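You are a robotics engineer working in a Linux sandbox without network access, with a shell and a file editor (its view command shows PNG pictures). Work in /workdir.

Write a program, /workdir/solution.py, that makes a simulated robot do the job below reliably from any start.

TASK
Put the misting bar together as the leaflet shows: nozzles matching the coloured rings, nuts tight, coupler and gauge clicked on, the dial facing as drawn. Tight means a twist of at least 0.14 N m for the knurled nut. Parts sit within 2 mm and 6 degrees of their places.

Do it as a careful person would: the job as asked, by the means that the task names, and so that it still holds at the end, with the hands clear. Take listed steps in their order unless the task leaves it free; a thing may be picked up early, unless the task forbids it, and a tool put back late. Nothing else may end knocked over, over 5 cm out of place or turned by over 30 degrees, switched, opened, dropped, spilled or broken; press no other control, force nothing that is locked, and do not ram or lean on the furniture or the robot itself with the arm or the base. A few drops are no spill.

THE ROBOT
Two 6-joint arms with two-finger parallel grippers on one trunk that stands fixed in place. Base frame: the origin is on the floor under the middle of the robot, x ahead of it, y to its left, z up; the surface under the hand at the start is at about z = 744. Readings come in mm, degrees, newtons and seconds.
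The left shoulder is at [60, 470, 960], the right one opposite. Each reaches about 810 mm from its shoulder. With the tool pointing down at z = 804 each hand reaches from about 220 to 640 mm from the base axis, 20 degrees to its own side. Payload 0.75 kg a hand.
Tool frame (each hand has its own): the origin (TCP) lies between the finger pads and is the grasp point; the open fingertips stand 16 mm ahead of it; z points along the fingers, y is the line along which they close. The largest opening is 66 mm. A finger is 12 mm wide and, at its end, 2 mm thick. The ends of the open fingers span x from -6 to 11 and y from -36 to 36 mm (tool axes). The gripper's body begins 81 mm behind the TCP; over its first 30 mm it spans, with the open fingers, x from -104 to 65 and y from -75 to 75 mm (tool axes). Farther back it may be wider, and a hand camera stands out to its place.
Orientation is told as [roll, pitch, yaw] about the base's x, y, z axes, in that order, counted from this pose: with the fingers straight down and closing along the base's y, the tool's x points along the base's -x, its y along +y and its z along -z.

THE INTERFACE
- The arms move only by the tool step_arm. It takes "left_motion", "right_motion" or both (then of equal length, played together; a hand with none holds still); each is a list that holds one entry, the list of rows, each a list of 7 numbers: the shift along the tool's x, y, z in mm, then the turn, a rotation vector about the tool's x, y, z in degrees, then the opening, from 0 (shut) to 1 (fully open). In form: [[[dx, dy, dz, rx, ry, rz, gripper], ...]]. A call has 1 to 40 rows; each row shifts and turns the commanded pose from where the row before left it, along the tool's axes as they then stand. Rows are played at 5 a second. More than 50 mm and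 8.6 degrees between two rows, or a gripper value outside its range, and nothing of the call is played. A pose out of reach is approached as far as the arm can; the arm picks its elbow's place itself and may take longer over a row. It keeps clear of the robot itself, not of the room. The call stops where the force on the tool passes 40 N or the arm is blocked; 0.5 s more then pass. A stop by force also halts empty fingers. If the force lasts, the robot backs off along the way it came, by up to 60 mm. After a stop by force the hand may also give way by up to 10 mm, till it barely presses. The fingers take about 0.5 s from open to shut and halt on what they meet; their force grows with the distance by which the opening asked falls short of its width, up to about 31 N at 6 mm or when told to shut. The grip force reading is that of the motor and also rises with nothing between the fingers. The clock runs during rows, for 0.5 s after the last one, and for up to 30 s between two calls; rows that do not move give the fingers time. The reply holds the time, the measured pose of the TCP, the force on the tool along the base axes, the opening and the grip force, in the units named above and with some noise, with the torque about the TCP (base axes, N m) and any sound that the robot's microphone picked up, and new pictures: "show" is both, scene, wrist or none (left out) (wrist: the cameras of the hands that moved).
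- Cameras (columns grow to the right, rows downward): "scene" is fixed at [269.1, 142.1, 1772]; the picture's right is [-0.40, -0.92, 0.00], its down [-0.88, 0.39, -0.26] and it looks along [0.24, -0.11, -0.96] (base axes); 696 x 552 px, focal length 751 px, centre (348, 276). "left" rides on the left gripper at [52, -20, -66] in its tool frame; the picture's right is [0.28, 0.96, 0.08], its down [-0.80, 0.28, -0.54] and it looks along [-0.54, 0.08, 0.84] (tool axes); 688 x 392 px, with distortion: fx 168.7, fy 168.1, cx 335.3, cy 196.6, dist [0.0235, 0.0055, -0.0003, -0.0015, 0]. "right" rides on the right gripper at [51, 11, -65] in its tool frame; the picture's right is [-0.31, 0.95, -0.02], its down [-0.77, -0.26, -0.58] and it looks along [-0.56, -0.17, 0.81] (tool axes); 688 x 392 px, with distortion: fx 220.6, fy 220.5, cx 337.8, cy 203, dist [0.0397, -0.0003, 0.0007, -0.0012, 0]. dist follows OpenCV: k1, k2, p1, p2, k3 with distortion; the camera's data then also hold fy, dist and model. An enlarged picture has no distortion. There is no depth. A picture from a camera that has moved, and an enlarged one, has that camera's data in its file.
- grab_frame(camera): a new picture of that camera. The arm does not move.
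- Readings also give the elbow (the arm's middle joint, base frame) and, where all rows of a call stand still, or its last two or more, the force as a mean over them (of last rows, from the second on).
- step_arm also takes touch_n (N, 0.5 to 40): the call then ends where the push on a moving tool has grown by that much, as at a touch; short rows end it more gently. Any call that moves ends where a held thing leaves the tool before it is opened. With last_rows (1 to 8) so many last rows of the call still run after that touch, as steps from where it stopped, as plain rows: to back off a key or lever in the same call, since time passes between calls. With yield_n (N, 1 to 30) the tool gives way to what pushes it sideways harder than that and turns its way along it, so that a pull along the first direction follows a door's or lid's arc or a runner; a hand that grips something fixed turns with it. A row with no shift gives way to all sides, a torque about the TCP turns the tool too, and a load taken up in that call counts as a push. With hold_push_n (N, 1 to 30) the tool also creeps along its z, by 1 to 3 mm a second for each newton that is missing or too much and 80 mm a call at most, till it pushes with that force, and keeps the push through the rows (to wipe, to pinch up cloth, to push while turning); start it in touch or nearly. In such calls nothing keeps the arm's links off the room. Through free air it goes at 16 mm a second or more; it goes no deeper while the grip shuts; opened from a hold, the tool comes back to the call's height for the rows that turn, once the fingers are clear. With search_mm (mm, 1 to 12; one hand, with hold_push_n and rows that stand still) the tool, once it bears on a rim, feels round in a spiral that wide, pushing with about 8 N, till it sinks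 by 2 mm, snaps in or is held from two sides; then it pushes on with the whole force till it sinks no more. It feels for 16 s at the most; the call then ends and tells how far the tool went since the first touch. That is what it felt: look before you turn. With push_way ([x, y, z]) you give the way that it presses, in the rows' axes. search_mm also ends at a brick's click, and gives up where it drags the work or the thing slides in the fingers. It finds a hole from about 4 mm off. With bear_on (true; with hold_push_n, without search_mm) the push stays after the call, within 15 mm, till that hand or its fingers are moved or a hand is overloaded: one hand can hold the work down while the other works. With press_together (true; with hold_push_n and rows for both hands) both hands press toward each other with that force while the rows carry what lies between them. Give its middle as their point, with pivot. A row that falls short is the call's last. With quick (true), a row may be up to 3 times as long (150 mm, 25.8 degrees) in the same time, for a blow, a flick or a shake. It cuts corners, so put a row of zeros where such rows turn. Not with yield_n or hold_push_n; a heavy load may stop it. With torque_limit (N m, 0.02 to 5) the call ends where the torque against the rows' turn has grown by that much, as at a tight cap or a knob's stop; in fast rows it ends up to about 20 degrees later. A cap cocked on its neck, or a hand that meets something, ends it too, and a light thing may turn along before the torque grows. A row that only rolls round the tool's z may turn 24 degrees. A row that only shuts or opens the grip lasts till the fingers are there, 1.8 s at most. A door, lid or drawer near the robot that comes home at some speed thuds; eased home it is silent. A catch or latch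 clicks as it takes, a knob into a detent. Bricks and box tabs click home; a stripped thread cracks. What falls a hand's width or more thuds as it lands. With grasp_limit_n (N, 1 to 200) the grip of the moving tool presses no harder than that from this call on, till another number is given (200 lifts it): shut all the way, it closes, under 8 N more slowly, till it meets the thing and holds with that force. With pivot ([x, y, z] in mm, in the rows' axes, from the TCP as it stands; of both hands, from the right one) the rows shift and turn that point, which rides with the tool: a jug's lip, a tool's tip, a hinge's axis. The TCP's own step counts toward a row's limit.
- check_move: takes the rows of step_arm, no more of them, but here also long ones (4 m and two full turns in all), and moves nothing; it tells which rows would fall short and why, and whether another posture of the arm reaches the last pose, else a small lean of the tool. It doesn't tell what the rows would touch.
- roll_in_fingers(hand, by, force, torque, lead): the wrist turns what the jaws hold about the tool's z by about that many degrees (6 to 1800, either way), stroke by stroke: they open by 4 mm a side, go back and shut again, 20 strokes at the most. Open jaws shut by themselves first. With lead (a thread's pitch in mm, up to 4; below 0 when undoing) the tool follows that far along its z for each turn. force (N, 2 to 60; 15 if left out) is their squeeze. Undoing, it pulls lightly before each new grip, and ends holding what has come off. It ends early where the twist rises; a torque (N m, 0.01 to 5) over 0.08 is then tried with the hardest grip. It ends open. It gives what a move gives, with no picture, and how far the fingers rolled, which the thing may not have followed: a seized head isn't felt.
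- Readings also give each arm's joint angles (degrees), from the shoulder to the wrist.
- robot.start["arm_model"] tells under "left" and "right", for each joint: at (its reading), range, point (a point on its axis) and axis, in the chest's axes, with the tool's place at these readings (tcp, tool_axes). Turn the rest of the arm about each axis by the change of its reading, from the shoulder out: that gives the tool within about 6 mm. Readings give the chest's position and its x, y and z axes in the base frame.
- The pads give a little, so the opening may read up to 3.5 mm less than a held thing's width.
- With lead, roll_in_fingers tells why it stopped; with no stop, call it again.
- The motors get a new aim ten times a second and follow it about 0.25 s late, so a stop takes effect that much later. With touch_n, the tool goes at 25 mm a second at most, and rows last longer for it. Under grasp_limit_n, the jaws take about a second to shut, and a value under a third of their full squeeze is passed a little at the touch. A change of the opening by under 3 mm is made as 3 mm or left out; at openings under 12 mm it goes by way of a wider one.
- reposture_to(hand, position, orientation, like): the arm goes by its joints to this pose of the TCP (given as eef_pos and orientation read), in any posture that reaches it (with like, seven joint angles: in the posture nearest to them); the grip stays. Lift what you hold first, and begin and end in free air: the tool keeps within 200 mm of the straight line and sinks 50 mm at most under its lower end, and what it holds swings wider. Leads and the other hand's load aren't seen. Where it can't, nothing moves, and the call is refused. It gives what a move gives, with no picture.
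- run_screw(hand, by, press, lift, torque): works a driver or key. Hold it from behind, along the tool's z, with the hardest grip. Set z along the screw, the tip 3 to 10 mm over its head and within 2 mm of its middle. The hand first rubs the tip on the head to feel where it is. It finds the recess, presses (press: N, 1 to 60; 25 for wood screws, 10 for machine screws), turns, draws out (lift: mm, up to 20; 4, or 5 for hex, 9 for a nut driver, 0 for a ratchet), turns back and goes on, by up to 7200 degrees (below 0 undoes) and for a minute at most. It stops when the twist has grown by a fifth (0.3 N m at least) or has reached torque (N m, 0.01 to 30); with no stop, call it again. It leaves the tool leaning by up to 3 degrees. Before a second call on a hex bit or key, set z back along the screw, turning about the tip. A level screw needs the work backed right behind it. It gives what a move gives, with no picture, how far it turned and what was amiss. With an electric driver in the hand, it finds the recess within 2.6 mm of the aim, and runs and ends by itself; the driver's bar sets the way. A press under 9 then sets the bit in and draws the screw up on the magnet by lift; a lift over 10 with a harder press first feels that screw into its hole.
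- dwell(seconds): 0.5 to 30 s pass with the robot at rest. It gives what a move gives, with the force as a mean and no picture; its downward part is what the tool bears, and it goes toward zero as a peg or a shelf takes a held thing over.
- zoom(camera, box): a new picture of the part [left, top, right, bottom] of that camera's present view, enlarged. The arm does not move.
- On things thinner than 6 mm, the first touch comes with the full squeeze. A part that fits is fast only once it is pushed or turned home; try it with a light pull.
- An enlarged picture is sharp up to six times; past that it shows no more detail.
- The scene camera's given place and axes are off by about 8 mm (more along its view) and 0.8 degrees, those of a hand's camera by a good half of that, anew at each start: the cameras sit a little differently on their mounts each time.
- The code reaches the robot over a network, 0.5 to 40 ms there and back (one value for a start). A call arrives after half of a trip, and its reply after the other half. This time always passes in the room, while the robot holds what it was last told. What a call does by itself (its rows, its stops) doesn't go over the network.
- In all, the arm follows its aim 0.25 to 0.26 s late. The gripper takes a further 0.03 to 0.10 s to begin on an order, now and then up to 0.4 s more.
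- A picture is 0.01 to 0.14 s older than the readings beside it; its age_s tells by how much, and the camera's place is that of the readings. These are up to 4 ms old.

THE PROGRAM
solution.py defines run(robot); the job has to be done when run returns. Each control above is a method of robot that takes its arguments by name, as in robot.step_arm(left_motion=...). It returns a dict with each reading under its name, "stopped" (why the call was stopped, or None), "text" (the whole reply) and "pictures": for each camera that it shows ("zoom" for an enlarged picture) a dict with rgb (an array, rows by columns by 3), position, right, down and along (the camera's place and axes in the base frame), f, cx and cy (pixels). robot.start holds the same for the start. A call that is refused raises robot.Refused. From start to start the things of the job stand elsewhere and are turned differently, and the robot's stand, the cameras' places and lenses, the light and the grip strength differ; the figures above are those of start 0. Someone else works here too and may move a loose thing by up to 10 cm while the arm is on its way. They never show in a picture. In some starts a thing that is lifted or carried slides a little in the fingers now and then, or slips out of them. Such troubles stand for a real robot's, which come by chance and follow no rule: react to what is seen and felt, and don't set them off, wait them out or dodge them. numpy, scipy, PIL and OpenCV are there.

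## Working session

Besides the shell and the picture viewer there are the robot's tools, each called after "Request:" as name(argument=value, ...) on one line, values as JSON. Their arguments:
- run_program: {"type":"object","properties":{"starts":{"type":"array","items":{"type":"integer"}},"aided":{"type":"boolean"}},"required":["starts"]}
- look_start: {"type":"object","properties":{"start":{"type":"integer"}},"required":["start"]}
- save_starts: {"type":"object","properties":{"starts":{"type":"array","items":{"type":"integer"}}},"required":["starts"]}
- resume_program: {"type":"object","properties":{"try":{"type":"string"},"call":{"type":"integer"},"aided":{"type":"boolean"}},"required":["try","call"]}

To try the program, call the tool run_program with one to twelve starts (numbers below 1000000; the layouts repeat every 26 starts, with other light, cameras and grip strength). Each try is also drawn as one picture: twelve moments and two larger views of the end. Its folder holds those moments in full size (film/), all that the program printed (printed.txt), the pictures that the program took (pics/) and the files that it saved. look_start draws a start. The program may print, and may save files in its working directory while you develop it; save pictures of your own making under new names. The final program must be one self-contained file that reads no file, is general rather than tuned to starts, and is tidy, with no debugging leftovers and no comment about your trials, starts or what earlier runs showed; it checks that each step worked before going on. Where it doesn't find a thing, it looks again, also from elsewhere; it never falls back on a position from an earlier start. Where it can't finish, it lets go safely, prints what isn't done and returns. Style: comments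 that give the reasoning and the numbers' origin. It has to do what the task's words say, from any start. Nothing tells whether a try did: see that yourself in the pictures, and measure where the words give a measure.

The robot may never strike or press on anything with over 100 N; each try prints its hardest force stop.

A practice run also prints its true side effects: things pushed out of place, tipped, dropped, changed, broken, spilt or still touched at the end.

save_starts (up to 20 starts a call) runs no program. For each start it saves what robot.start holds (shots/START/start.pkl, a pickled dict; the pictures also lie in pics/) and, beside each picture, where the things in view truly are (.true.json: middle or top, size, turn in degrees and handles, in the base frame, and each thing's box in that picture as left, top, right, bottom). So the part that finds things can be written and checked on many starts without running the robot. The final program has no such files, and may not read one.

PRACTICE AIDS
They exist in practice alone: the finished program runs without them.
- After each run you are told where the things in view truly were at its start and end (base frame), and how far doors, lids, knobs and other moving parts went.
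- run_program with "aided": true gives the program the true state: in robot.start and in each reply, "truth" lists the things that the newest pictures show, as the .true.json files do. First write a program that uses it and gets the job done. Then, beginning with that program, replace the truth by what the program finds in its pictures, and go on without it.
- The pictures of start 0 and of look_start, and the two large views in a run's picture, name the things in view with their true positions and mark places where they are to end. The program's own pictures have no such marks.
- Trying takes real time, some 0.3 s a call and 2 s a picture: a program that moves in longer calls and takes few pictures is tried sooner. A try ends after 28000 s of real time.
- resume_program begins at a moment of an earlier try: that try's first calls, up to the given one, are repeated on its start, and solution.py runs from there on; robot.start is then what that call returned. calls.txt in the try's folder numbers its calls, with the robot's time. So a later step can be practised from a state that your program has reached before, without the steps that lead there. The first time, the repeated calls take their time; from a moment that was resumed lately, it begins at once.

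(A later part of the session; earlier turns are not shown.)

View /workdir/v/a.png

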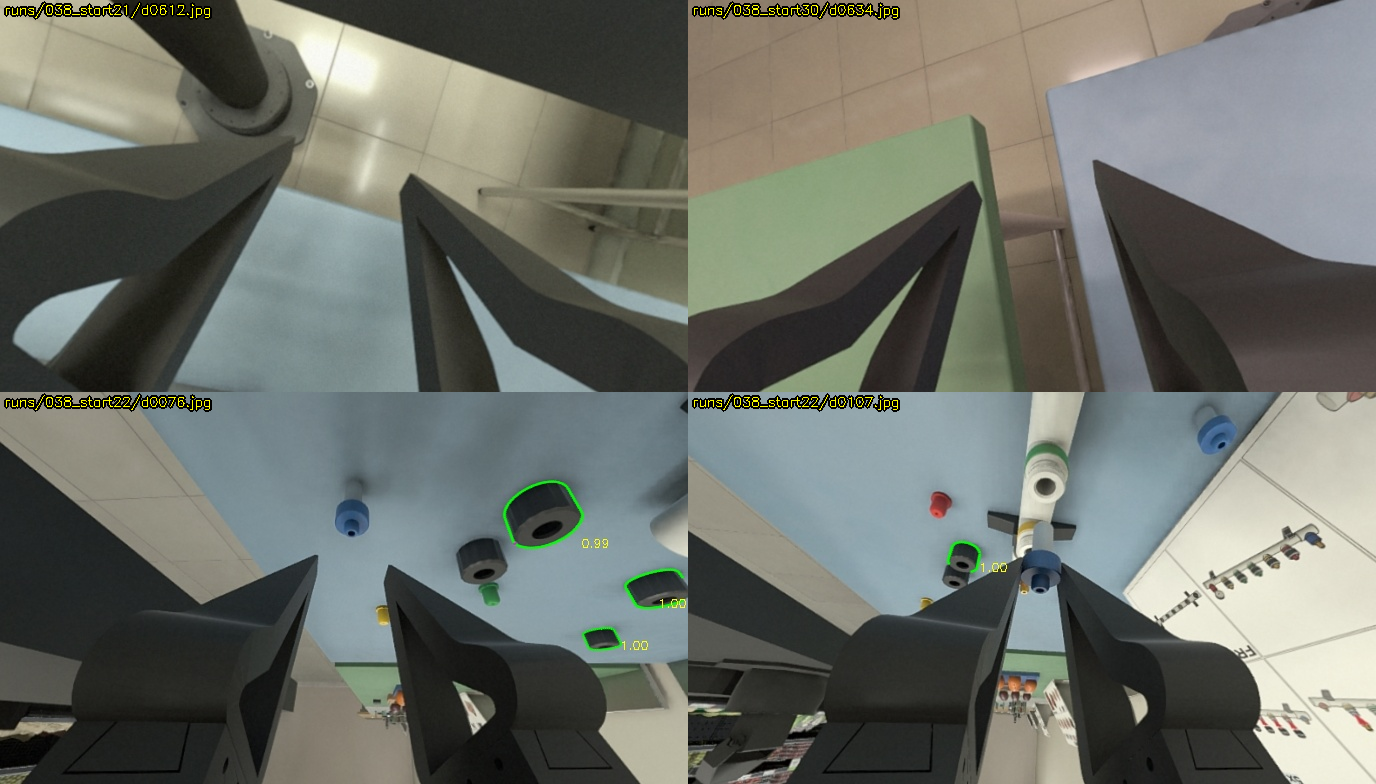

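```bash
cd /workdir && wc -l src/*.py && cat src/j_job.py
```

```text
   93 src/a_geometry.py
  108 src/b_shapes.py
   87 src/c_belief.py
  279 src/d_vision.py
  115 src/e_arm.py
  175 src/f_motion.py
  192 src/g_bench.py
  209 src/h_plan.py
  188 src/i_handling.py
  369 src/j_job.py
 1815 total
# ----------------------------------------------------------------------------------------------
# The job.
# ----------------------------------------------------------------------------------------------

# Heights over its seat at which a part first meets what it goes on, and at which it is safely on.
ENTRY = {"strainer": (22, 10), "nozzle": (6, 3), "nut": (28, 4), "coupler": (16, 6), "gauge": (16, 6)}
PITCH = 2.15  # of the nuts, from their sinking
JOSTLE = (1.5, 1.5, 0, 0, 0, 0.5)  # the loose bar moves about this much when it is worked on

# One carry of a part: the tool's poses at both ends, and the seat or the place on the table.
Leg = collections.namedtuple("Leg", "hand part width start end place seat")


class Unfinished(Exception):
    """A step can't be done."""


class Seat:
    """One place on the bar that is to get a part."""

    def __init__(self, kind, x):
        self.kind, self.x = kind, x
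        self.step = kind.split()[-1]
        self.place = shift(x, 0, SEAT_HEIGHT[self.step])
        self.spread = (0.6, 0.6, 0.8, 1.5, 1.5, 4 * (kind == "gauge"))  # of a part that rests in it
        self.part = None
        self.tried = self.turned = self.fast = False
        self.stops = 0

    @property
    def done(self):
        return self.part is not None and (self.fast or self.step in ("strainer", "nozzle"))


class Job(Handler):
    def __init__(self, robot):
        super().__init__(robot)
        # In the leaflet's order.
        self.seats = [Seat(kind, x) for kinds in (["strainer"] * 5, NOZZLES, ["nut"] * 5) for kind, x in zip(kinds, PORT_X)]
        self.seats += [Seat(kind, x) for kind, x in STUB_X.items()]
        self.table_outline = None

    def stack(self, seat):
        return [other.part for other in self.seats if other.x == seat.x and other.part]

    def spare(self, seats):
        """The parts that are still to be fitted to these seats."""
        fitted = [seat.part for seat in self.seats]
        return [part for part in self.parts if part not in fitted and any(part.kind == seat.kind for seat in seats)]

    def open_seats(self):
        """The seats that are left of the first step that isn't done."""
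        seats = [seat for seat in self.seats if not seat.done]
        return [seat for seat in seats if seat.step == seats[0].step]

    def review(self, picture, fallen=True):
        """Parts can also be knocked or taken out of their seats, as long as nothing holds them."""
        super().review(picture, fallen)
        held_down = [seat.x for seat in self.seats if seat.turned or seat.fast]
        for seat in self.seats:
            if seat.part and self.bar.known and seat.x not in held_down and self.measure(picture, seat.part) is False:
                log("unseated", seat.kind, seat.x)  # DBG
                seat.part.parent = seat.part = None

    def discover(self, picture, fallen=True):
        """A missing part may also be in a seat that it was brought to."""
        super().discover(picture, fallen)
        for seat in self.seats:
            part = next((part for part in self.missing() if part.kind == seat.kind), None)
            if part and self.bar.known and seat.tried and not seat.part:
                part.attach(self.bar, seat.place, seat.spread)
                if self.measure(picture, part, support=0.7):
                    log("reseated", seat.kind, seat.x)  # DBG
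                    seat.part = part
                else:
                    part.parent = None

    def reach_seat(self, seat):
        # The fingertips end just above the port, nearer than the terrain's margins allow.
        place = self.bar.pose() @ shift(z=5 * (seat.step == "strainer")) @ seat.place
        return Reach(self.hands, seat.kind, place, self.terrain(*self.stack(seat)))

    def relays(self, part):
        """Places at which a part can be set down on its way: roomy spots among the other things."""
        terrain = self.terrain(part)
        spots = np.array([spot for spot in itertools.product(*(np.arange(*r, 15.0) for r in WORK_AREA))
                          if cv2.pointPolygonTest(self.table_outline, spot, False) > 0])
        spans = np.array([norm(spots - hand.base[:2, 3], axis=1) for hand in self.hands])
        room = terrain.room(spots)
        merit = np.minimum(room, 75) - 0.25 * np.maximum(spans.max(0) - 570, 0) - np.maximum(spans.min(0) - 580, 0)
        tips = {0, min(RESTS[part.kind], key=lambda tip: norm(spin("x", tip)[2, 1:3] - part.pose()[2, 1:3]))}
        relays = []
        for _ in range(8):
            best = merit.argmax()
            merit[norm(spots - spots[best], axis=1) < 70] = -np.inf
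            for tip in tips:
                if room[best] > (28 if tip == 0 else 65 if part.kind == "gauge" else 42):
                    headings = np.arange(0, 360, 45) if tip or part.kind == "gauge" else [0]
                    places = shift(*spots[best], self.level()) @ spin("z", headings) @ resting(part.kind, tip)
                    relays += [Reach(self.hands, part.kind, place, terrain) for place in places]
        return relays

    def pairing(self, seats):
        """The parts at hand, how to take each, how to reach each seat, and the cost of each pair."""
        held = [part for hand in self.hands for part in self.held_by(hand)]
        parts = held or [part for part in self.spare(seats) if part.known]
        starts = [None if held else self.reach(part) for part in parts]
        taking = [start.costs if start else holding_costs(self.hands, part) for start, part in zip(starts, parts)]
        goals = [self.reach_seat(seat) for seat in seats]
        costs = [[min((first + goal.costs).min(), first.min() + goal.costs.min() + RELAY_COST)
                  if part.kind == seat.kind else np.inf for seat, goal in zip(seats, goals)]
                 for part, first in zip(parts, taking)]
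        return parts, starts, taking, goals, np.reshape(costs, (len(parts), len(seats)))

    def plan(self, seats):
        """Pair parts with seats; for the easiest pair that can be served, if any, give the next leg."""
        parts, starts, taking, goals, costs = self.pairing(seats)
        for p, s in sorted(zip(*linear_sum_assignment(costs.clip(0, 100))), key=lambda pair: costs[pair]):
            cost, hand, grasp, stop = first_leg(taking[p], goals[s], [])
            if cost > costs[p, s] + 1 and np.isfinite(taking[p].min() + goals[s].costs.min()):
                cost, hand, grasp, stop = first_leg(taking[p], goals[s], self.relays(parts[p]))
            if np.isfinite(cost):
                log("LEG", parts[p].kind, parts[p].pose()[:2, 3], self.hands[hand].side, "cost %.1f" % cost, "to", seats[s].x if stop is goals[s] else stop.place[:3, 3], "lean", np.degrees(np.arccos(-np.array([starts[p].poses[hand, grasp, 2, 2] if starts[p] else 0, stop.poses[hand, grasp, 2, 2]]).clip(-1, 1))))  # DBG
                return Leg(self.hands[hand], parts[p], grasps(parts[p].kind)[1][grasp],
                           starts[p] and starts[p].poses[hand, grasp], stop.poses[hand, grasp],
                           stop.place, seats[s] if stop is goals[s] else None)
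        return None

    def release(self, hand):
        """Let go after bearing on the bar. The push is ended first, or the hand would drop."""
        self.bar.blur(JOSTLE)
        hand.settle()
        self.let_go(hand)

    def put_away(self):
        """Set down whatever a hand holds."""
        for hand in self.hands:
            for part in self.held_by(hand):
                holding = holding_costs(self.hands, part)
                stop = min(self.relays(part), key=lambda stop: (stop.costs + holding).min(), default=None)
                if stop and np.isfinite((stop.costs + holding).min()):
                    self.set_down(hand, part, stop.best(holding)[1], stop.place)

    def make_room(self, cost, trouble):
        """The bar may shield a part from a leaning hand, or stand too far out. Slide it, no farther
        than it takes to bring down the given cost function."""
        self.put_away()
        start, place = self.bar.pose(), self.bar.place
        around, outside = self.terrain(self.bar, *(seat.part for seat in self.seats)), surface(self.bar.pieces, 8)
        reach = Reach(self.hands, "bar", start, self.terrain())
        best = np.inf, None, None
        for by in np.concatenate([ring(0, radius) for radius in (20, 40, 70)]):
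            ending = np.array([strain(hand, shift(*by) @ poses) for hand, poses in zip(self.hands, reach.poses)])
            way = shift(*np.outer(by, (0.25, 0.5, 0.75, 1)), z=1) @ start
            total = norm(by) / 15 + around.crowding(way, outside).max() + (reach.costs + ending).min()
            if total < best[0]:
                self.bar.place = shift(*by) @ place
                best = min(best, (total + cost(), by, ending), key=lambda option: option[0])
                self.bar.place = place
        total, by, ending = best
        log("ROOM", trouble, total, by)  # DBG
        if np.isinf(total) or any(map(self.held_by, self.hands)):
            raise Unfinished(trouble)
        hand, pose, width = reach.best(ending)
        if self.seize(self.bar, hand, pose, width):
            hold = inverse(hand.pose()) @ self.bar.pose()
            hand.press(line(hand.aim, by, 3), 3)
            self.bar.place = shift(*difference(hand.pose() @ hold, self.bar.pose())[:2]) @ self.bar.place
            self.release(hand)
            self.look(hand)

    def insert(self, hand, part, pose, seat):
        """Lower the held part into its seat and let go of it. If it doesn't go in, it stays held."""
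        entry, enough = ENTRY[seat.step]
        below = self.stack(seat)
        self.travel(hand, shift(z=entry + 30) @ pose)
        self.look(hand)
        if not self.bar.known or self.stack(seat) != below:
            return
        goal = self.aim_held(hand, part, self.bar.pose() @ seat.place)
        if apart(goal, pose) > 0.28:
            log("far from plan", difference(goal, pose))  # DBG
            return
        clicks, seat.tried = self.clicks, True
        hand.land(shift(z=entry + 6) @ goal)
        left = hand.sink(goal)
        log("inserted", seat.kind, seat.x, left)  # DBG
        self.bar.blur(JOSTLE)
        seat.fast = seat.step in STUB_X and self.clicks > clicks  # an easy fit clicks on already
        if left > enough and not seat.fast:
            hand.failures.append(pose)
            self.lift(hand)
            return
        part.attach(self.bar, seat.place, seat.spread)
        seat.part = part
        self.let_go(hand)
        if not seat.fast:
            self.inspect(hand, seat)

    def inspect(self, hand, seat):
        """Check from just above that a part sits low and straight in its seat. Else the seat counts as
        empty again, and the part is taken anew or looked for."""
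        self.look(hand)
        part = seat.part
        if part and part.known and not seat.turned:
            seen = self.measure(self.close_up(hand, part), part, slide=(2, 2, 6, 8, 8, 10))
            miss = difference(part.local(), seat.place)
            log("seated", seen, miss)  # DBG
            if not seen:
                part.parent = None
            if not seen or miss[2] > 3 or norm(miss[3:5]) > 8:
                seat.part = None

    def uncover(self, seat):
        """Take a loose part off again, since one beneath it has gone."""
        reach = self.reach_seat(seat)
        if np.isinf(reach.costs.min()):
            raise Unfinished(f"a part is missing under a {seat.kind}")
        if self.take(seat.part, *reach.best()):
            seat.part = None

    def bring(self, seats):
        """Get a part one leg nearer to one of these empty seats."""
        if not any(part.known for part in self.spare(seats)):
            raise Unfinished(f"no {seats[0].kind} was found")
        leg = self.plan(seats)
        if not leg:
            self.make_room(lambda: self.pairing(seats)[-1].min(), f"a {seats[0].kind} is out of reach")
        elif leg.start is None or self.take(leg.part, leg.hand, leg.start, leg.width):
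            if leg.seat:
                self.insert(leg.hand, leg.part, leg.end, leg.seat)
            else:
                self.set_down(leg.hand, leg.part, leg.end, leg.place)

    def click_on(self, seat):
        """Take the coupler or the gauge anew where it rests, as upright as a hand can, since a leaning
        wrist gives way. Press harder and harder till it clicks: that takes up to about 25 N."""
        part = seat.part
        reach = self.reach(part)
        if np.isinf(reach.costs.min()):
            return self.make_room(lambda: self.reach(part).costs.min(), f"the {part.kind} can't be pressed")
        hand, pose, width = reach.best()
        hold = inverse(part.pose()) @ pose
        if not self.seize(part, hand, pose, width):
            return self.inspect(hand, seat)
        if part.kind == "gauge":  # once it has clicked, it no longer swivels
            hand.press([hand.turned(difference(self.bar.pose() @ hold, hand.pose())[5])] * 4, 2)
        clicks, pushes = self.clicks, [15, 22, 26, 30, 30]
        with contextlib.suppress(Blocked):  # the joints' friction may take the reading over its limit
            while pushes and self.clicks == clicks:
                log("press", pushes[0], hand.force, difference(self.bar.pose() @ hold, hand.pose())[3:])  # DBG
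                hand.press([hand.aim] * 12, pushes.pop(0), yield_n=2)
        seat.fast = self.clicks > clicks
        if seat.fast:
            part.attach(self.bar, shift(seat.x, 0, COLLAR_TOP), seat.spread)
        else:
            part.blur(seat.spread)
            hand.failures.append(pose)
        self.release(hand)

    def screw(self, seat):
        """Give a nut one stroke. It is tight once it is seen to be down and resists the turn."""
        nut = seat.part

        def strokes():
            stroke = best_stroke(self.hands, nut.pose(), self.terrain(*self.stack(seat)))[1]
            return 1080 / (5 * len(stroke)) if len(stroke) else np.inf

        if strokes() > 20:
            return self.make_room(strokes, "a nut can't be turned")
        hand, stroke = best_stroke(self.hands, nut.pose(), self.terrain(*self.stack(seat)))
        nut.attach(self.bar, shift(seat.x, 0, nut.local()[2, 3]), (0.2, 0.2, 0.8, 0, 0, 0))
        if not self.seize(nut, hand, nut.pose() @ stroke[0], HOLDS["nut"][1]):
            return self.inspect(hand, seat)
        log("stroke", seat.x, hand.side, 5 * len(stroke) - 5, "nut", nut.local()[2, 3], "bar", self.bar.pose()[:2, 3], heading(self.bar.pose()[:3, 0]))  # DBG
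        seat.turned = True
        turned, stiff = self.twist(hand, nut.pose() @ stroke)
        nut.place = shift(z=-PITCH * turned / 360) @ nut.place
        # The more often it resists, the less its measured height has to bear that out.
        seat.stops += stiff
        seat.fast = stiff and nut.local()[2, 3] < NUT_HOME + min(seat.stops, 3) and self.nip_up(hand)
        if stiff and not seat.fast: log("stiff", seat.x, turned, nut.local()[2, 3])  # DBG
        self.release(hand)

    def twist(self, hand, poses):
        """Turn a nut through these true tool poses. Gives how far it went, and whether it then
        resisted. The light push starts the thread and keeps the bar from being lifted."""
        joints = np.array([hand.joints_at(hand.reading_for(pose)) for pose in poses])
        aims = hand.base @ links(joints + hand.joints_at(hand.aim) - joints[0])[-1]
        stiff = False
        try:
            hand.press(aims[1:], 3, torque_limit=0.12)  # a free nut takes next to nothing
        except Blocked as stop:
            stiff = "torque" in str(stop)
        return 5 * norm(joints - hand.joints, axis=1).argmin(), stiff

    def nip_up(self, hand):
        """Go on in small turns until the twist is well over the 0.14 N m that the task asks for, as
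        the reading includes some 0.05 N m of friction. At about 0.3 the bar turns on the table."""
        twists = []
        while len(twists) < 6 and max(twists[1:], default=0) < 0.27:
            hand.press([hand.turned(-4)], 6)
            twists.append(hand.torque[2])
        log("nip", *twists)  # DBG
        return max(twists) > 0.22

    def advance(self, seats):
        """Make the next move for the open seats of a step."""
        empty = [seat for seat in seats if not seat.part]
        covers = [upper for lower, upper in itertools.combinations(self.seats, 2)
                  if lower in empty and upper.x == lower.x and upper.part]
        if any(covers or part not in self.spare(empty) for hand in self.hands for part in self.held_by(hand)):
            self.put_away()
        elif covers:
            self.uncover(covers[-1])
        elif empty:
            self.bring(empty)
        elif seats[0].step == "nut":
            self.screw(seats[0])
        else:
            self.click_on(seats[0])

    def work(self):
        """Go through the leaflet's steps. Every move begins with a new look and a new plan, so one
        that went wrong is simply followed by another."""
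        moves = collections.Counter()
        while seats := self.open_seats():
            progress = sum(seat.done + bool(seat.part) for seat in self.seats)
            if not moves[progress] and progress in (10, 20, 25, 30, 31, 32, 33): save(self, f"p{progress}")  # DBG
            moves[progress] += 1
            if moves[progress] > (45 if seats[0].turned else 20):
                raise Unfinished(f"the {seats[0].step} step didn't succeed after many tries")
            with self.guarded():
                self.search([self.bar] + self.spare(seats))
                if not self.bar.known:
                    raise Unfinished("the bar wasn't found")
                if self.open_seats() == seats:
                    self.advance(seats)

    def prepare(self):
        self.survey()
        with self.guarded():
            self.search(self.things)
        if not self.bar.known:
            raise Unfinished("the bar wasn't found")
        self.table_outline = cv2.convexHull(np.array([t.pose()[:2, 3] for t in self.known()], np.float32))
        save(self, "prep")  # DBG

    def withdraw(self):
        """Leave the hands empty and clear of the work."""
        for _ in range(3):
            with self.guarded():
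                self.put_away()
                for hand in self.hands:
                    self.park(hand)


def run(robot):
    job = Job(robot)
    try:
        job.prepare()
        job.work()
    except Unfinished as trouble:
        print(f"Stopped: {trouble}.")
        log("UNFINISHED", trouble)  # DBG
    job.withdraw()
    undone = [f"{seat.kind} at {seat.x} mm is {'loose' if seat.part else 'missing'}"
              for seat in job.seats if not seat.done]
    print(f"Not done: {', '.join(undone)}." if undone else "The misting bar is assembled.")
```

```bash
cd /workdir && cat src/g_bench.py
```

```text
# ----------------------------------------------------------------------------------------------
# Finding things. Cheap tests suggest where a missing thing may be, and a fit decides.
# ----------------------------------------------------------------------------------------------

NOZZLES = [colour + " nozzle" for colour in RING_COLOURS]
PARTS = ["gauge", "coupler"] + NOZZLES + ["strainer"] * 5 + ["nut"] * 5
WORK_AREA = ((190, 880), (-850, 850))  # from the robot's base plate out to the arms' reach

# The ways in which a part can rest, as turns about its x. Those with a thin end lie a little tipped.
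RESTS = {"gauge": (95, 0, -95), "coupler": (90, 0), "strainer": (0, 80), "nut": (0, 90),
         **dict.fromkeys(NOZZLES, (0, 99.5))}

# The pale rectangle by which a big thing is spotted: place on it, half sizes, headings to try.
PLATES = {"bar": (shift(z=TUBE_HEIGHT), 212, 14, np.arange(0, 180, 3)),
          "leaflet": (LEAFLET_LEAN @ shift(z=150) @ spin("y", -90) @ spin("z", -90), 208, 150,
                      np.arange(-60, 61, 3)),
          "rack": (shift(z=15), 100, 24, np.arange(0, 180, 6))}


def colour_of(kind):
    return SHAPES[kind][0].colour


def telling_length(thing):
    """So much outline has to be in view to say whether a thing is there."""
    return 300 if thing.kind in PLATES else 35


def blob_centre(kind):
    corners = np.concatenate([p.corners for p in SHAPES[kind] if p.colour == colour_of(kind)])
    return np.array([0, 0, (corners[:, 2].min() + corners[:, 2].max()) / 2])


def resting(kind, tip):
    """Pose of a part that rests on the table with its coloured body over the origin."""
    pose = spin("x", tip) @ shift(*-blob_centre(kind))
    return shift(z=-min(apply(pose, piece.corners)[:, 2].min() for piece in SHAPES[kind])) @ pose


def plate_guesses(picture, kind, level):
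    """The few places at which a big thing's rectangle is paler inside than outside all round."""
    place, long, wide, headings = PLATES[kind]
    xs, ys, turns = (grid.ravel() for grid in np.meshgrid(*(np.arange(*r, 12) for r in WORK_AREA), headings))
    guesses = np.c_[xs, ys, turns, 0.0 * xs]
    if kind == "leaflet":
        rim = [((x * long, -wide), (0, -1)) for x in (0, -0.9, 0.9, -0.5, 0.5)]
        rim += [((side * long, y * wide), (side, 0)) for y in (-0.8, -0.4) for side in (-1, 1)]
    else:
        rim = [((x * long, side * wide), (0, side)) for x in (0.15, -0.42, 0.42, -0.15, -0.96, 0.96) for side in (-1, 1)]
        rim += [((side * long, 0), (side, 0)) for side in (-1, 1)]

    def tones(point):
        x, y, z = apply(place, np.r_[point, 0])
        offsets = (x + 1j * y) * np.exp(1j * RAD * guesses[:, 2])
        return picture.tones_at(np.c_[guesses[:, 0] + offsets.real, guesses[:, 1] + offsets.imag, np.full(len(offsets), level + z)])

    for count, (point, outward) in enumerate(np.array(rim)):
        guesses[:, 3] += likeness(tones(point - 12 * outward) - tones(point + 16 * outward), TONES[colour_of(kind)] - TONES["table"])
        if count >= 2:
            guesses = guesses[np.argsort(-guesses[:, 3])[:max(500, len(guesses) // 3)]]
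    for _ in range(5):
        if len(guesses):
            x, y, angle, _ = guesses[0]
            yield from shift(x, y) @ spin("z", [angle, angle + 180] if kind == "bar" else [angle])
            guesses = guesses[norm(guesses[:, :2] - (x, y), axis=1) > 20]


def blobs(picture, colours, level):
    """Pixels at which a part-sized patch stands out from its surroundings in one of the colours."""
    xs, ys = np.meshgrid(*(np.arange(*r, 2.0) for r in WORK_AREA))
    pixels = picture.project(np.stack([xs, ys, 0 * xs + level + 15], -1))
    above = sample(picture.tone, pixels)
    step = cv2.GaussianBlur(above, (0, 0), 2.2) - cv2.GaussianBlur(above, (0, 0), 9)
    for colour in colours:
        match = likeness(step, 4 * (TONES[colour] - TONES["table"])).astype(np.float32)
        match = cv2.GaussianBlur(match, (0, 0), 3 if colour == "black" else 1.5)
        peaks = (match == cv2.dilate(match, np.ones((13, 13)))) & (match > 0.12) & (sample(picture.valid, pixels) > 0.99)
        for pixel in pixels[peaks][np.argsort(-match[peaks])][:20]:
            yield colour, pixel


class Bench(Rig):
    """The rig with what it knows of the table and the things on it."""

    def __init__(self, robot):
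        super().__init__(robot)
        self.table = Node(self.belief, None, shift(z=744), (0, 0, 8, 0, 0, 0))  # as the task gives it
        self.bar, self.leaflet, self.rack = (Thing(self.belief, kind) for kind in PLATES)
        self.parts = [Thing(self.belief, kind) for kind in PARTS]
        self.things = [self.bar, self.leaflet, self.rack] + self.parts

    def level(self):
        return self.table.pose()[2, 3]

    def known(self):
        return [thing for thing in self.things if thing.known]

    def missing(self):
        return [thing for thing in self.things if not thing.parent]

    def in_sight(self):
        return self.known() + [thing for hand in self.hands for thing in (hand.fingers, hand.body)]

    def measure(self, picture, thing, support=0.55, slide=None):
        """Refine a thing's place. Gives whether it is there, or None if the picture doesn't tell.
        The thing is taken to have moved by about `slide` if that fits clearly better."""
        fit = Fit(picture, thing, self.in_sight())
        if slide and fit.support < 0.88:
            unblurred = self.belief.cov.copy()
            thing.blur(slide)
            moved = Fit(picture, thing, self.in_sight())
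            if moved.support > max(fit.support + 0.12, 0.7) and moved.length > telling_length(thing) / 2:
                log("slid", thing.kind, fit.support, moved.support, difference(moved.place(), thing.local()))  # DBG
                fit = moved
            else:
                self.belief.cov = unblurred
        note_fit(picture, fit)  # DBG
        if fit.length > 20 and fit.support > support:
            if thing not in (self.leaflet, self.rack):  # these are drawn too roughly to learn from
                fit.accept()
            return True
        return False if fit.length > telling_length(thing) and fit.support < support - 0.15 else None

    def suppose(self, thing, place, spread, camera):
        """Put a thing where a camera seems to show it; its place shares that camera's errors."""
        thing.attach(self.table, place, spread)
        point, rates = thing.pose()[:3, 3], camera.jacobian() - self.table.jacobian()
        speeds, ray = rates[:3] + np.cross(rates[3:].T, point).T, point - camera.pose()[:3, 3]
        self.belief.tie(thing.slot[:2], speeds[:2] - np.outer(ray[:2] / ray[2], speeds[2]))

    def choose(self, picture, guesses, support):
        """Of guesses (thing, place, spread), likeliest first, keep the one that fits best, if any."""
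        best = 0, None, None
        for thing, place, spread in guesses:
            self.suppose(thing, place, spread, picture.camera)
            fit = Fit(picture, thing, self.in_sight())
            merit = fit.length * (fit.support - 0.5) ** 2
            if fit.support > support and fit.length > telling_length(thing) and merit > best[0]:
                best = merit, thing, (fit.place(), spread)
                chosen = fit  # DBG
            thing.parent = None
            if merit == best[0] and fit.support > 0.93:
                break
        if best[1]:
            self.suppose(best[1], *best[2], picture.camera)
            note_fit(picture, chosen, "found")  # DBG
            self.measure(picture, best[1])

    def bare(self, picture, spots):
        """Whether the table's own colour shows at these spots (x, y). That colour is taken from
        round the things that are known, since every camera has its own cast."""
        def on_table(places):
            return np.insert(places, 2, self.level(), axis=-1)

        known = on_table(np.concatenate([ring(t.pose()[:2, 3], r) for t in self.known() for r in (45, 90)]))
        pixels = picture.project(known)
        shown = (sample(picture.valid, pixels[None])[0] > 0.99) & (View(picture, self.in_sight()).first_hits(pixels) < 0)
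        if not shown.any():
            return np.zeros(spots.shape[:-1], bool)
        step = picture.tones_at(on_table(spots)) - np.median(picture.tones_at(known[shown]), 0)
        return norm(step / (0.3, 0.1, 0.13), axis=-1) < 1

    def discover(self, picture, fallen=True):
        """Look for all missing things in a picture; with `fallen`, also in their rarer rests."""
        for thing in self.missing():
            if thing.kind in PLATES:
                places = plate_guesses(picture, thing.kind, self.level())
                self.choose(picture, [(thing, place, (9, 9, 0, 0, 0, 3)) for place in places], 0.65)
        colours = dict.fromkeys(colour_of(part.kind) for part in self.parts if not part.parent)
        for colour, pixel in blobs(picture, colours, self.level()) if colours and self.known() else ():
            taken = View(picture, self.in_sight()).first_hits(ring(pixel, 2)).max() >= 0
            if not taken and self.bare(picture, ring(picture.on_level(pixel, self.level() + 10)[:2], 35)).mean() > 0.3:
                parts = {part.kind: part for part in self.missing() if colour_of(part.kind) == colour}
                usual = [(part, RESTS[kind][0]) for kind, part in parts.items()]
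                rare = [(part, tip) for kind, part in parts.items() for tip in RESTS[kind][1:] if fallen]
                self.choose(picture, [guess for part, tip in usual + rare for guess in self.guesses(picture, pixel, part, tip)], 0.7)

    def guesses(self, picture, pixel, part, tip):
        rest, lies = resting(part.kind, tip), tip != 0
        x, y, _ = picture.on_level(pixel, self.level() + apply(rest, blob_centre(part.kind))[2])
        headings = np.arange(0, 360, 45) if lies or part.kind == "gauge" else [0]
        spread = (3, 3, 0.3 * lies, 2 * lies, 2 * lies, 15 * (len(headings) > 1))
        return [(part, place, spread) for place in shift(x, y) @ spin("z", headings) @ rest]

    def review(self, picture, fallen=True):
        """Check all that a picture shows against what is known: refine, give up as gone, or find."""
        for thing in self.known():
            slide = (8, 8, 0, 0, 0, 4) if thing is self.bar else None
            if thing.parent is self.table and self.measure(picture, thing, slide=slide) is False:
                log("gone", thing.kind, thing.pose()[:3, 3])  # DBG
                thing.parent = None
        self.discover(picture, fallen)
```

```bash
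cd /workdir && cat src/a_geometry.py src/b_shapes.py src/c_belief.py
```

```text
import collections
import contextlib
import functools
import itertools

import cv2
import numpy as np
from scipy.optimize import linear_sum_assignment
from scipy.spatial import ConvexHull
from scipy.spatial.transform import Rotation

# ----------------------------------------------------------------------------------------------
# Geometry. Lengths are in mm, angles in degrees, poses are 4x4 matrices (or stacks of them).
# ----------------------------------------------------------------------------------------------

RAD = np.pi / 180
UP = np.array([0.0, 0.0, 1.0])
norm = np.linalg.norm


def shift(x=0.0, y=0.0, z=0.0):
    """Pure translation; arrays give a stack of them."""
    offset = np.stack(np.broadcast_arrays(x, y, z), -1)
    pose = np.tile(np.eye(4), offset.shape[:-1] + (1, 1))
    pose[..., :3, 3] = offset
    return pose


def spin(axis, angle):
    """Pure rotation about "x", "y" or "z"; an array of angles gives a stack."""
    angle = np.asarray(angle, float) * RAD
    i, j = {"x": (1, 2), "y": (2, 0), "z": (0, 1)}[axis]
    pose = np.tile(np.eye(4), angle.shape + (1, 1))
    pose[..., i, i] = pose[..., j, j] = np.cos(angle)
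    pose[..., j, i] = np.sin(angle)
    pose[..., i, j] = -np.sin(angle)
    return pose


def frame(axes, origin):
    pose = np.eye(4)
    pose[:3, :3], pose[:3, 3] = axes, origin
    return pose


def inverse(pose):
    return np.linalg.inv(pose)


def apply(pose, points):
    return np.asarray(points, float) @ pose[:3, :3].T + pose[:3, 3]


def turn(vector):
    """Rotation matrix of a rotation vector."""
    return cv2.Rodrigues(np.asarray(vector, float) * RAD)[0]


def turn_vector(axes):
    return Rotation.from_matrix(axes).as_rotvec(degrees=True)


def nudged(pose, by):
    """The pose shifted by by[:3] and turned by by[3:] about its own origin (outer axes)."""
    return frame(turn(by[3:]) @ pose[:3, :3], pose[:3, 3] + by[:3])


def difference(goal, pose):
    """The nudge that takes pose to goal."""
    return np.r_[goal[:3, 3] - pose[:3, 3], turn_vector(goal[:3, :3] @ pose[:3, :3].T)]


def ring(middle, radius, count=12):
    around = np.arange(count) * 2 * np.pi / count
    return middle + radius * np.c_[np.cos(around), np.sin(around)]


def heading(vector):
    return np.arctan2(vector[..., 1], vector[..., 0]) / RAD


def wrap(angle):
    return (angle + 180) % 360 - 180


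def angle_between(a, b):
    return np.arctan2(norm(np.cross(a, b)), np.dot(a, b)) / RAD


def aligning(a, b):
    """Smallest rotation vector that takes direction a to direction b."""
    axis = np.cross(a, b)
    return axis / max(norm(axis), 1e-9) * angle_between(a, b)
# ----------------------------------------------------------------------------------------------
# Shapes. Every thing is a few convex, one-coloured pieces. The sizes were measured on enlarged
# pictures. A part's frame has its origin in the middle of its lower end and z along its axis;
# the bar's lies on the table under its middle, with x from the blue end to the red one.
# ----------------------------------------------------------------------------------------------


class Piece:
    def __init__(self, colour, corners):
        self.colour = colour
        self.corners = np.asarray(corners, float)
        self.planes = np.unique(ConvexHull(self.corners).equations.round(4), axis=0)


def lathe(colour, profile, place=np.eye(4), sides=40):
    """Round piece with the given (radius, height) profile."""
    even = 2 / (1 + np.cos(np.pi / sides))  # the polygon then straddles the true circle
    rings = [np.c_[ring(0, even * r, sides), np.full(sides, z)] for r, z in profile]
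    return Piece(colour, apply(place, np.concatenate(rings)))


def block(colour, xs, ys, zs, place=np.eye(4)):
    return Piece(colour, apply(place, list(itertools.product(xs, ys, zs))))


RING_COLOURS = ("red", "yellow", "green", "green", "yellow")  # leaflet, from the blue end
PORT_X = (-120, -60, 0, 60, 120)
PORT_TOP = 63.75
STUB_X = {"coupler": -188, "gauge": 188}
STUB_TOP = 61.9
COLLAR_TOP = 45.8
TUBE_HEIGHT = 25.8
GAUGE_HEAD = shift(z=48.8) @ spin("x", -90)
LEAFLET_LEAN = spin("y", 28)


def bar_shape():
    along = shift(z=TUBE_HEIGHT) @ spin("y", 90)
    # The tube is cut into lengths so that those behind a camera can be left out.
    cuts = np.linspace(-170, 170, 9)
    pieces = [lathe("white", [(13.5, a), (13.5, b)], along) for a, b in zip(cuts, cuts[1:])]
    for end in (-1, 1):
        cap = [(15.5, 165.8), (16.5, 166.8), (16.5, 210.5), (15, 212)]
        pieces.append(lathe("white", [(r, end * x) for r, x in cap], along))
        for section in ([(44.75, 0), (44.75, 5.5), (17.8, 11.4)], [(17.8, 0.1), (17.8, 25.5)]):
            pieces.append(Piece("black", [(end * 152 + dx, side * y, z) for y, z in section
                                          for dx in (-8.7, 8.7) for side in (-1, 1)]))
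    for x, colour in zip(PORT_X, RING_COLOURS):
        pieces += [lathe("white", [(12.8, TUBE_HEIGHT), (12.8, 51.85), (11.05, 53.9)], shift(x)),
                   lathe(colour, [(13.33, 42.2), (13.33, 51)], shift(x)),
                   lathe("white", [(11.05, 53.9), (11.05, 62.75), (10.3, PORT_TOP)], shift(x))]
    for kind, colour, r in (("coupler", "blue", 6.7), ("gauge", "red", 4.96)):
        place = shift(STUB_X[kind])
        pieces += [lathe(colour, [(13.4, TUBE_HEIGHT), (13.4, 45.1), (12.7, COLLAR_TOP)], place),
                   lathe("brass", [(r, COLLAR_TOP), (r, 58.7), (r - 1.75, STUB_TOP)], place)]
    return pieces


@functools.lru_cache(maxsize=8)
def fingers_shape(width):
    """Both fingers in the tool frame: the two tip wedges, then the rear struts and knuckles."""
    def section(xs, ys, z):
        return [(x, y, z) for x in xs for y in ys]

    tip = section((-1.7, 8.3), (-0.12, 1.65), 16.2)
    middle = section((-18.2, 17.4), (4.47, 22.3), -30)
    root = section((-30.7, 10), (8, 38), -65)
    knuckle = [(14.6 + 12 * np.cos(a), y - slope * 12 * np.sin(a), -48.7 + 12 * np.sin(a))
               for a in np.arange(16) * np.pi / 8 for y, slope in ((7.1, 0.07), (27.5, 0.27))]
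    return [Piece("black", np.add(corners, (0, width / 2, 0)) * (1, side, 1))
            for corners in (tip + middle, middle + root, knuckle) for side in (-1, 1)]


def socket(colour):
    return lathe(colour, [(12.1, 0), (12.8, 0.7), (12.8, 21.3), (10.6, 23.35)])


SHAPES = {
    "bar": bar_shape(),
    "rack": [block("grey", (-100, 100), (-22, 22), (18, 18.1)),
             block("shade", (-100, 100), (-22, 22), (0, 18)),
             *(lathe("black", [(6, 18), (6, 18.2)], shift(x), sides=12) for x in range(-80, 81, 40))],
    "leaflet": [block("white", (0, 2), (-208, 208), (z, z + 25), LEAFLET_LEAN) for z in range(0, 300, 25)],
    # A gripper's rail, motor housing and wrist, in the tool frame.
    "gripper": [block("black", (-37, 35), (-77, 77), (-100, -69)),
                block("black", (-119, -35), (-27, 27), (-137, -91)),
                block("black", (-38, 38), (-38, 38), (-240, -100))],
    "strainer": [lathe("blue", [(8.92, 22), (8.92, 30.4), (8.42, 30.9)]),
                 lathe("blue", [(3.96, 30.9), (3.96, 35.45), (2.9, 36.9)]),
                 lathe("mesh", [(4.1, 0), (5.1, 1.5), (5.1, 22)])],
    "nut": [lathe("black", [(15.8, 0), (16.2, 1), (16.2, 19.65), (14.6, 21.35)])],
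    "coupler": [socket("blue"),
                lathe("brass", [(7.8, 23.35), (7.8, 27.3)]),
                lathe("brass", [(5.65, 27.3), (5.65, 41.2), (4.7, 46.2)])],
    # The dial is the head's face toward -y.
    "gauge": [socket("red"),
              lathe("brass", [(5.3, 23.35), (5.3, 34.4)]),
              lathe("black", [(18.4, -9), (19.4, -8), (19.4, 8), (18.4, 9)], GAUGE_HEAD),
              lathe("white", [(17.75, -9.25), (17.75, -9)], GAUGE_HEAD)],
    **{colour + " nozzle": [lathe(colour, [(8.96, 0), (8.96, 2.9)]),
                            lathe(colour, [(6.75, 2.9), (6.75, 16.1), (5, 18.9)])]
       for colour in sorted(set(RING_COLOURS))},
}

# Where the parts come to rest on the bar, as heights of their lower ends. From there three turns take
# a nut down onto the nozzle's flange, and a push takes coupler and gauge down onto their collars.
SEAT_HEIGHT = {"strainer": 41.75, "nozzle": 72.65, "nut": PORT_TOP, "coupler": 47.3, "gauge": 47.3}
NUT_HOME = 57.2
# ----------------------------------------------------------------------------------------------
# Belief. The arms read several degrees wrong and the cameras sit some millimetres off, so one
# Kalman filter holds these errors together with the places of all things. A picture that shows
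# two things then fixes one against the other, however poorly the camera itself is known.
# ----------------------------------------------------------------------------------------------


class Belief:
    """Mean and covariance of all uncertain quantities."""

    def __init__(self):
        self.mean = np.zeros(0)
        self.cov = np.zeros((0, 0))

    def add(self, spread):
        slot = np.arange(len(spread)) + len(self.mean)
        self.mean = np.pad(self.mean, (0, len(spread)))
        self.cov = np.pad(self.cov, (0, len(spread)))
        self.blur(slot, spread)
        return slot

    def blur(self, slot, spread):
        self.cov[slot, slot] += np.square(spread)

    def fade(self, slot, spread, keep=0.0):
        """Forget all but the share keep of what is known about these quantities."""
        self.mean[slot] *= keep
        self.cov[slot] *= keep
        self.cov[:, slot] *= keep
        self.blur(slot, np.multiply(spread, np.sqrt(1 - keep ** 2)))

    def tie(self, slot, rates):
        """Let these quantities also vary with the others, at the given rates."""
        self.cov[slot] += rates @ self.cov
        self.cov[:, slot] += self.cov @ rates.T


class Node:
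    """A frame that rides on a parent frame, with six uncertain offsets from its nominal place."""

    def __init__(self, belief, parent, place, spread):
        self.belief, self.parent, self.place = belief, parent, place
        self.slot = belief.add(spread)

    def parent_pose(self):
        return self.parent.pose() if self.parent else np.eye(4)

    def local(self):
        return nudged(self.place, self.belief.mean[self.slot])

    def pose(self):
        return self.parent_pose() @ self.local()

    def attach(self, parent, place, spread):
        self.parent, self.place = parent, place
        self.belief.fade(self.slot, spread)

    def blur(self, spread):
        self.belief.blur(self.slot, spread)

    def jacobian(self):
        """How the frame moves with each quantity: speed at the base origin, then turn rate."""
        rates = self.parent.jacobian() if self.parent else np.zeros((6, len(self.belief.mean)))
        outer = self.parent_pose()
        axes, origin = outer[:3, :3], apply(outer, self.local()[:3, 3])
        rates[:3, self.slot[:3]] += axes
        rates[:, self.slot[3:]] += np.r_[np.cross(origin, axes.T).T, axes] * RAD
        return rates


class Thing(Node):
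    """A thing rides on the table, a hand or the bar; it has no parent while its place is unknown."""

    def __init__(self, belief, kind, parent=None, spread=(0,) * 6):
        super().__init__(belief, parent, np.eye(4), spread)
        self.kind = kind

    @property
    def known(self):
        return self.parent.known if isinstance(self.parent, Thing) else self.parent is not None

    @property
    def pieces(self):
        return fingers_shape(self.parent.width) if self.kind == "fingers" else SHAPES[self.kind]

    def corners(self):
        return apply(self.pose(), np.concatenate([piece.corners for piece in self.pieces]))
```

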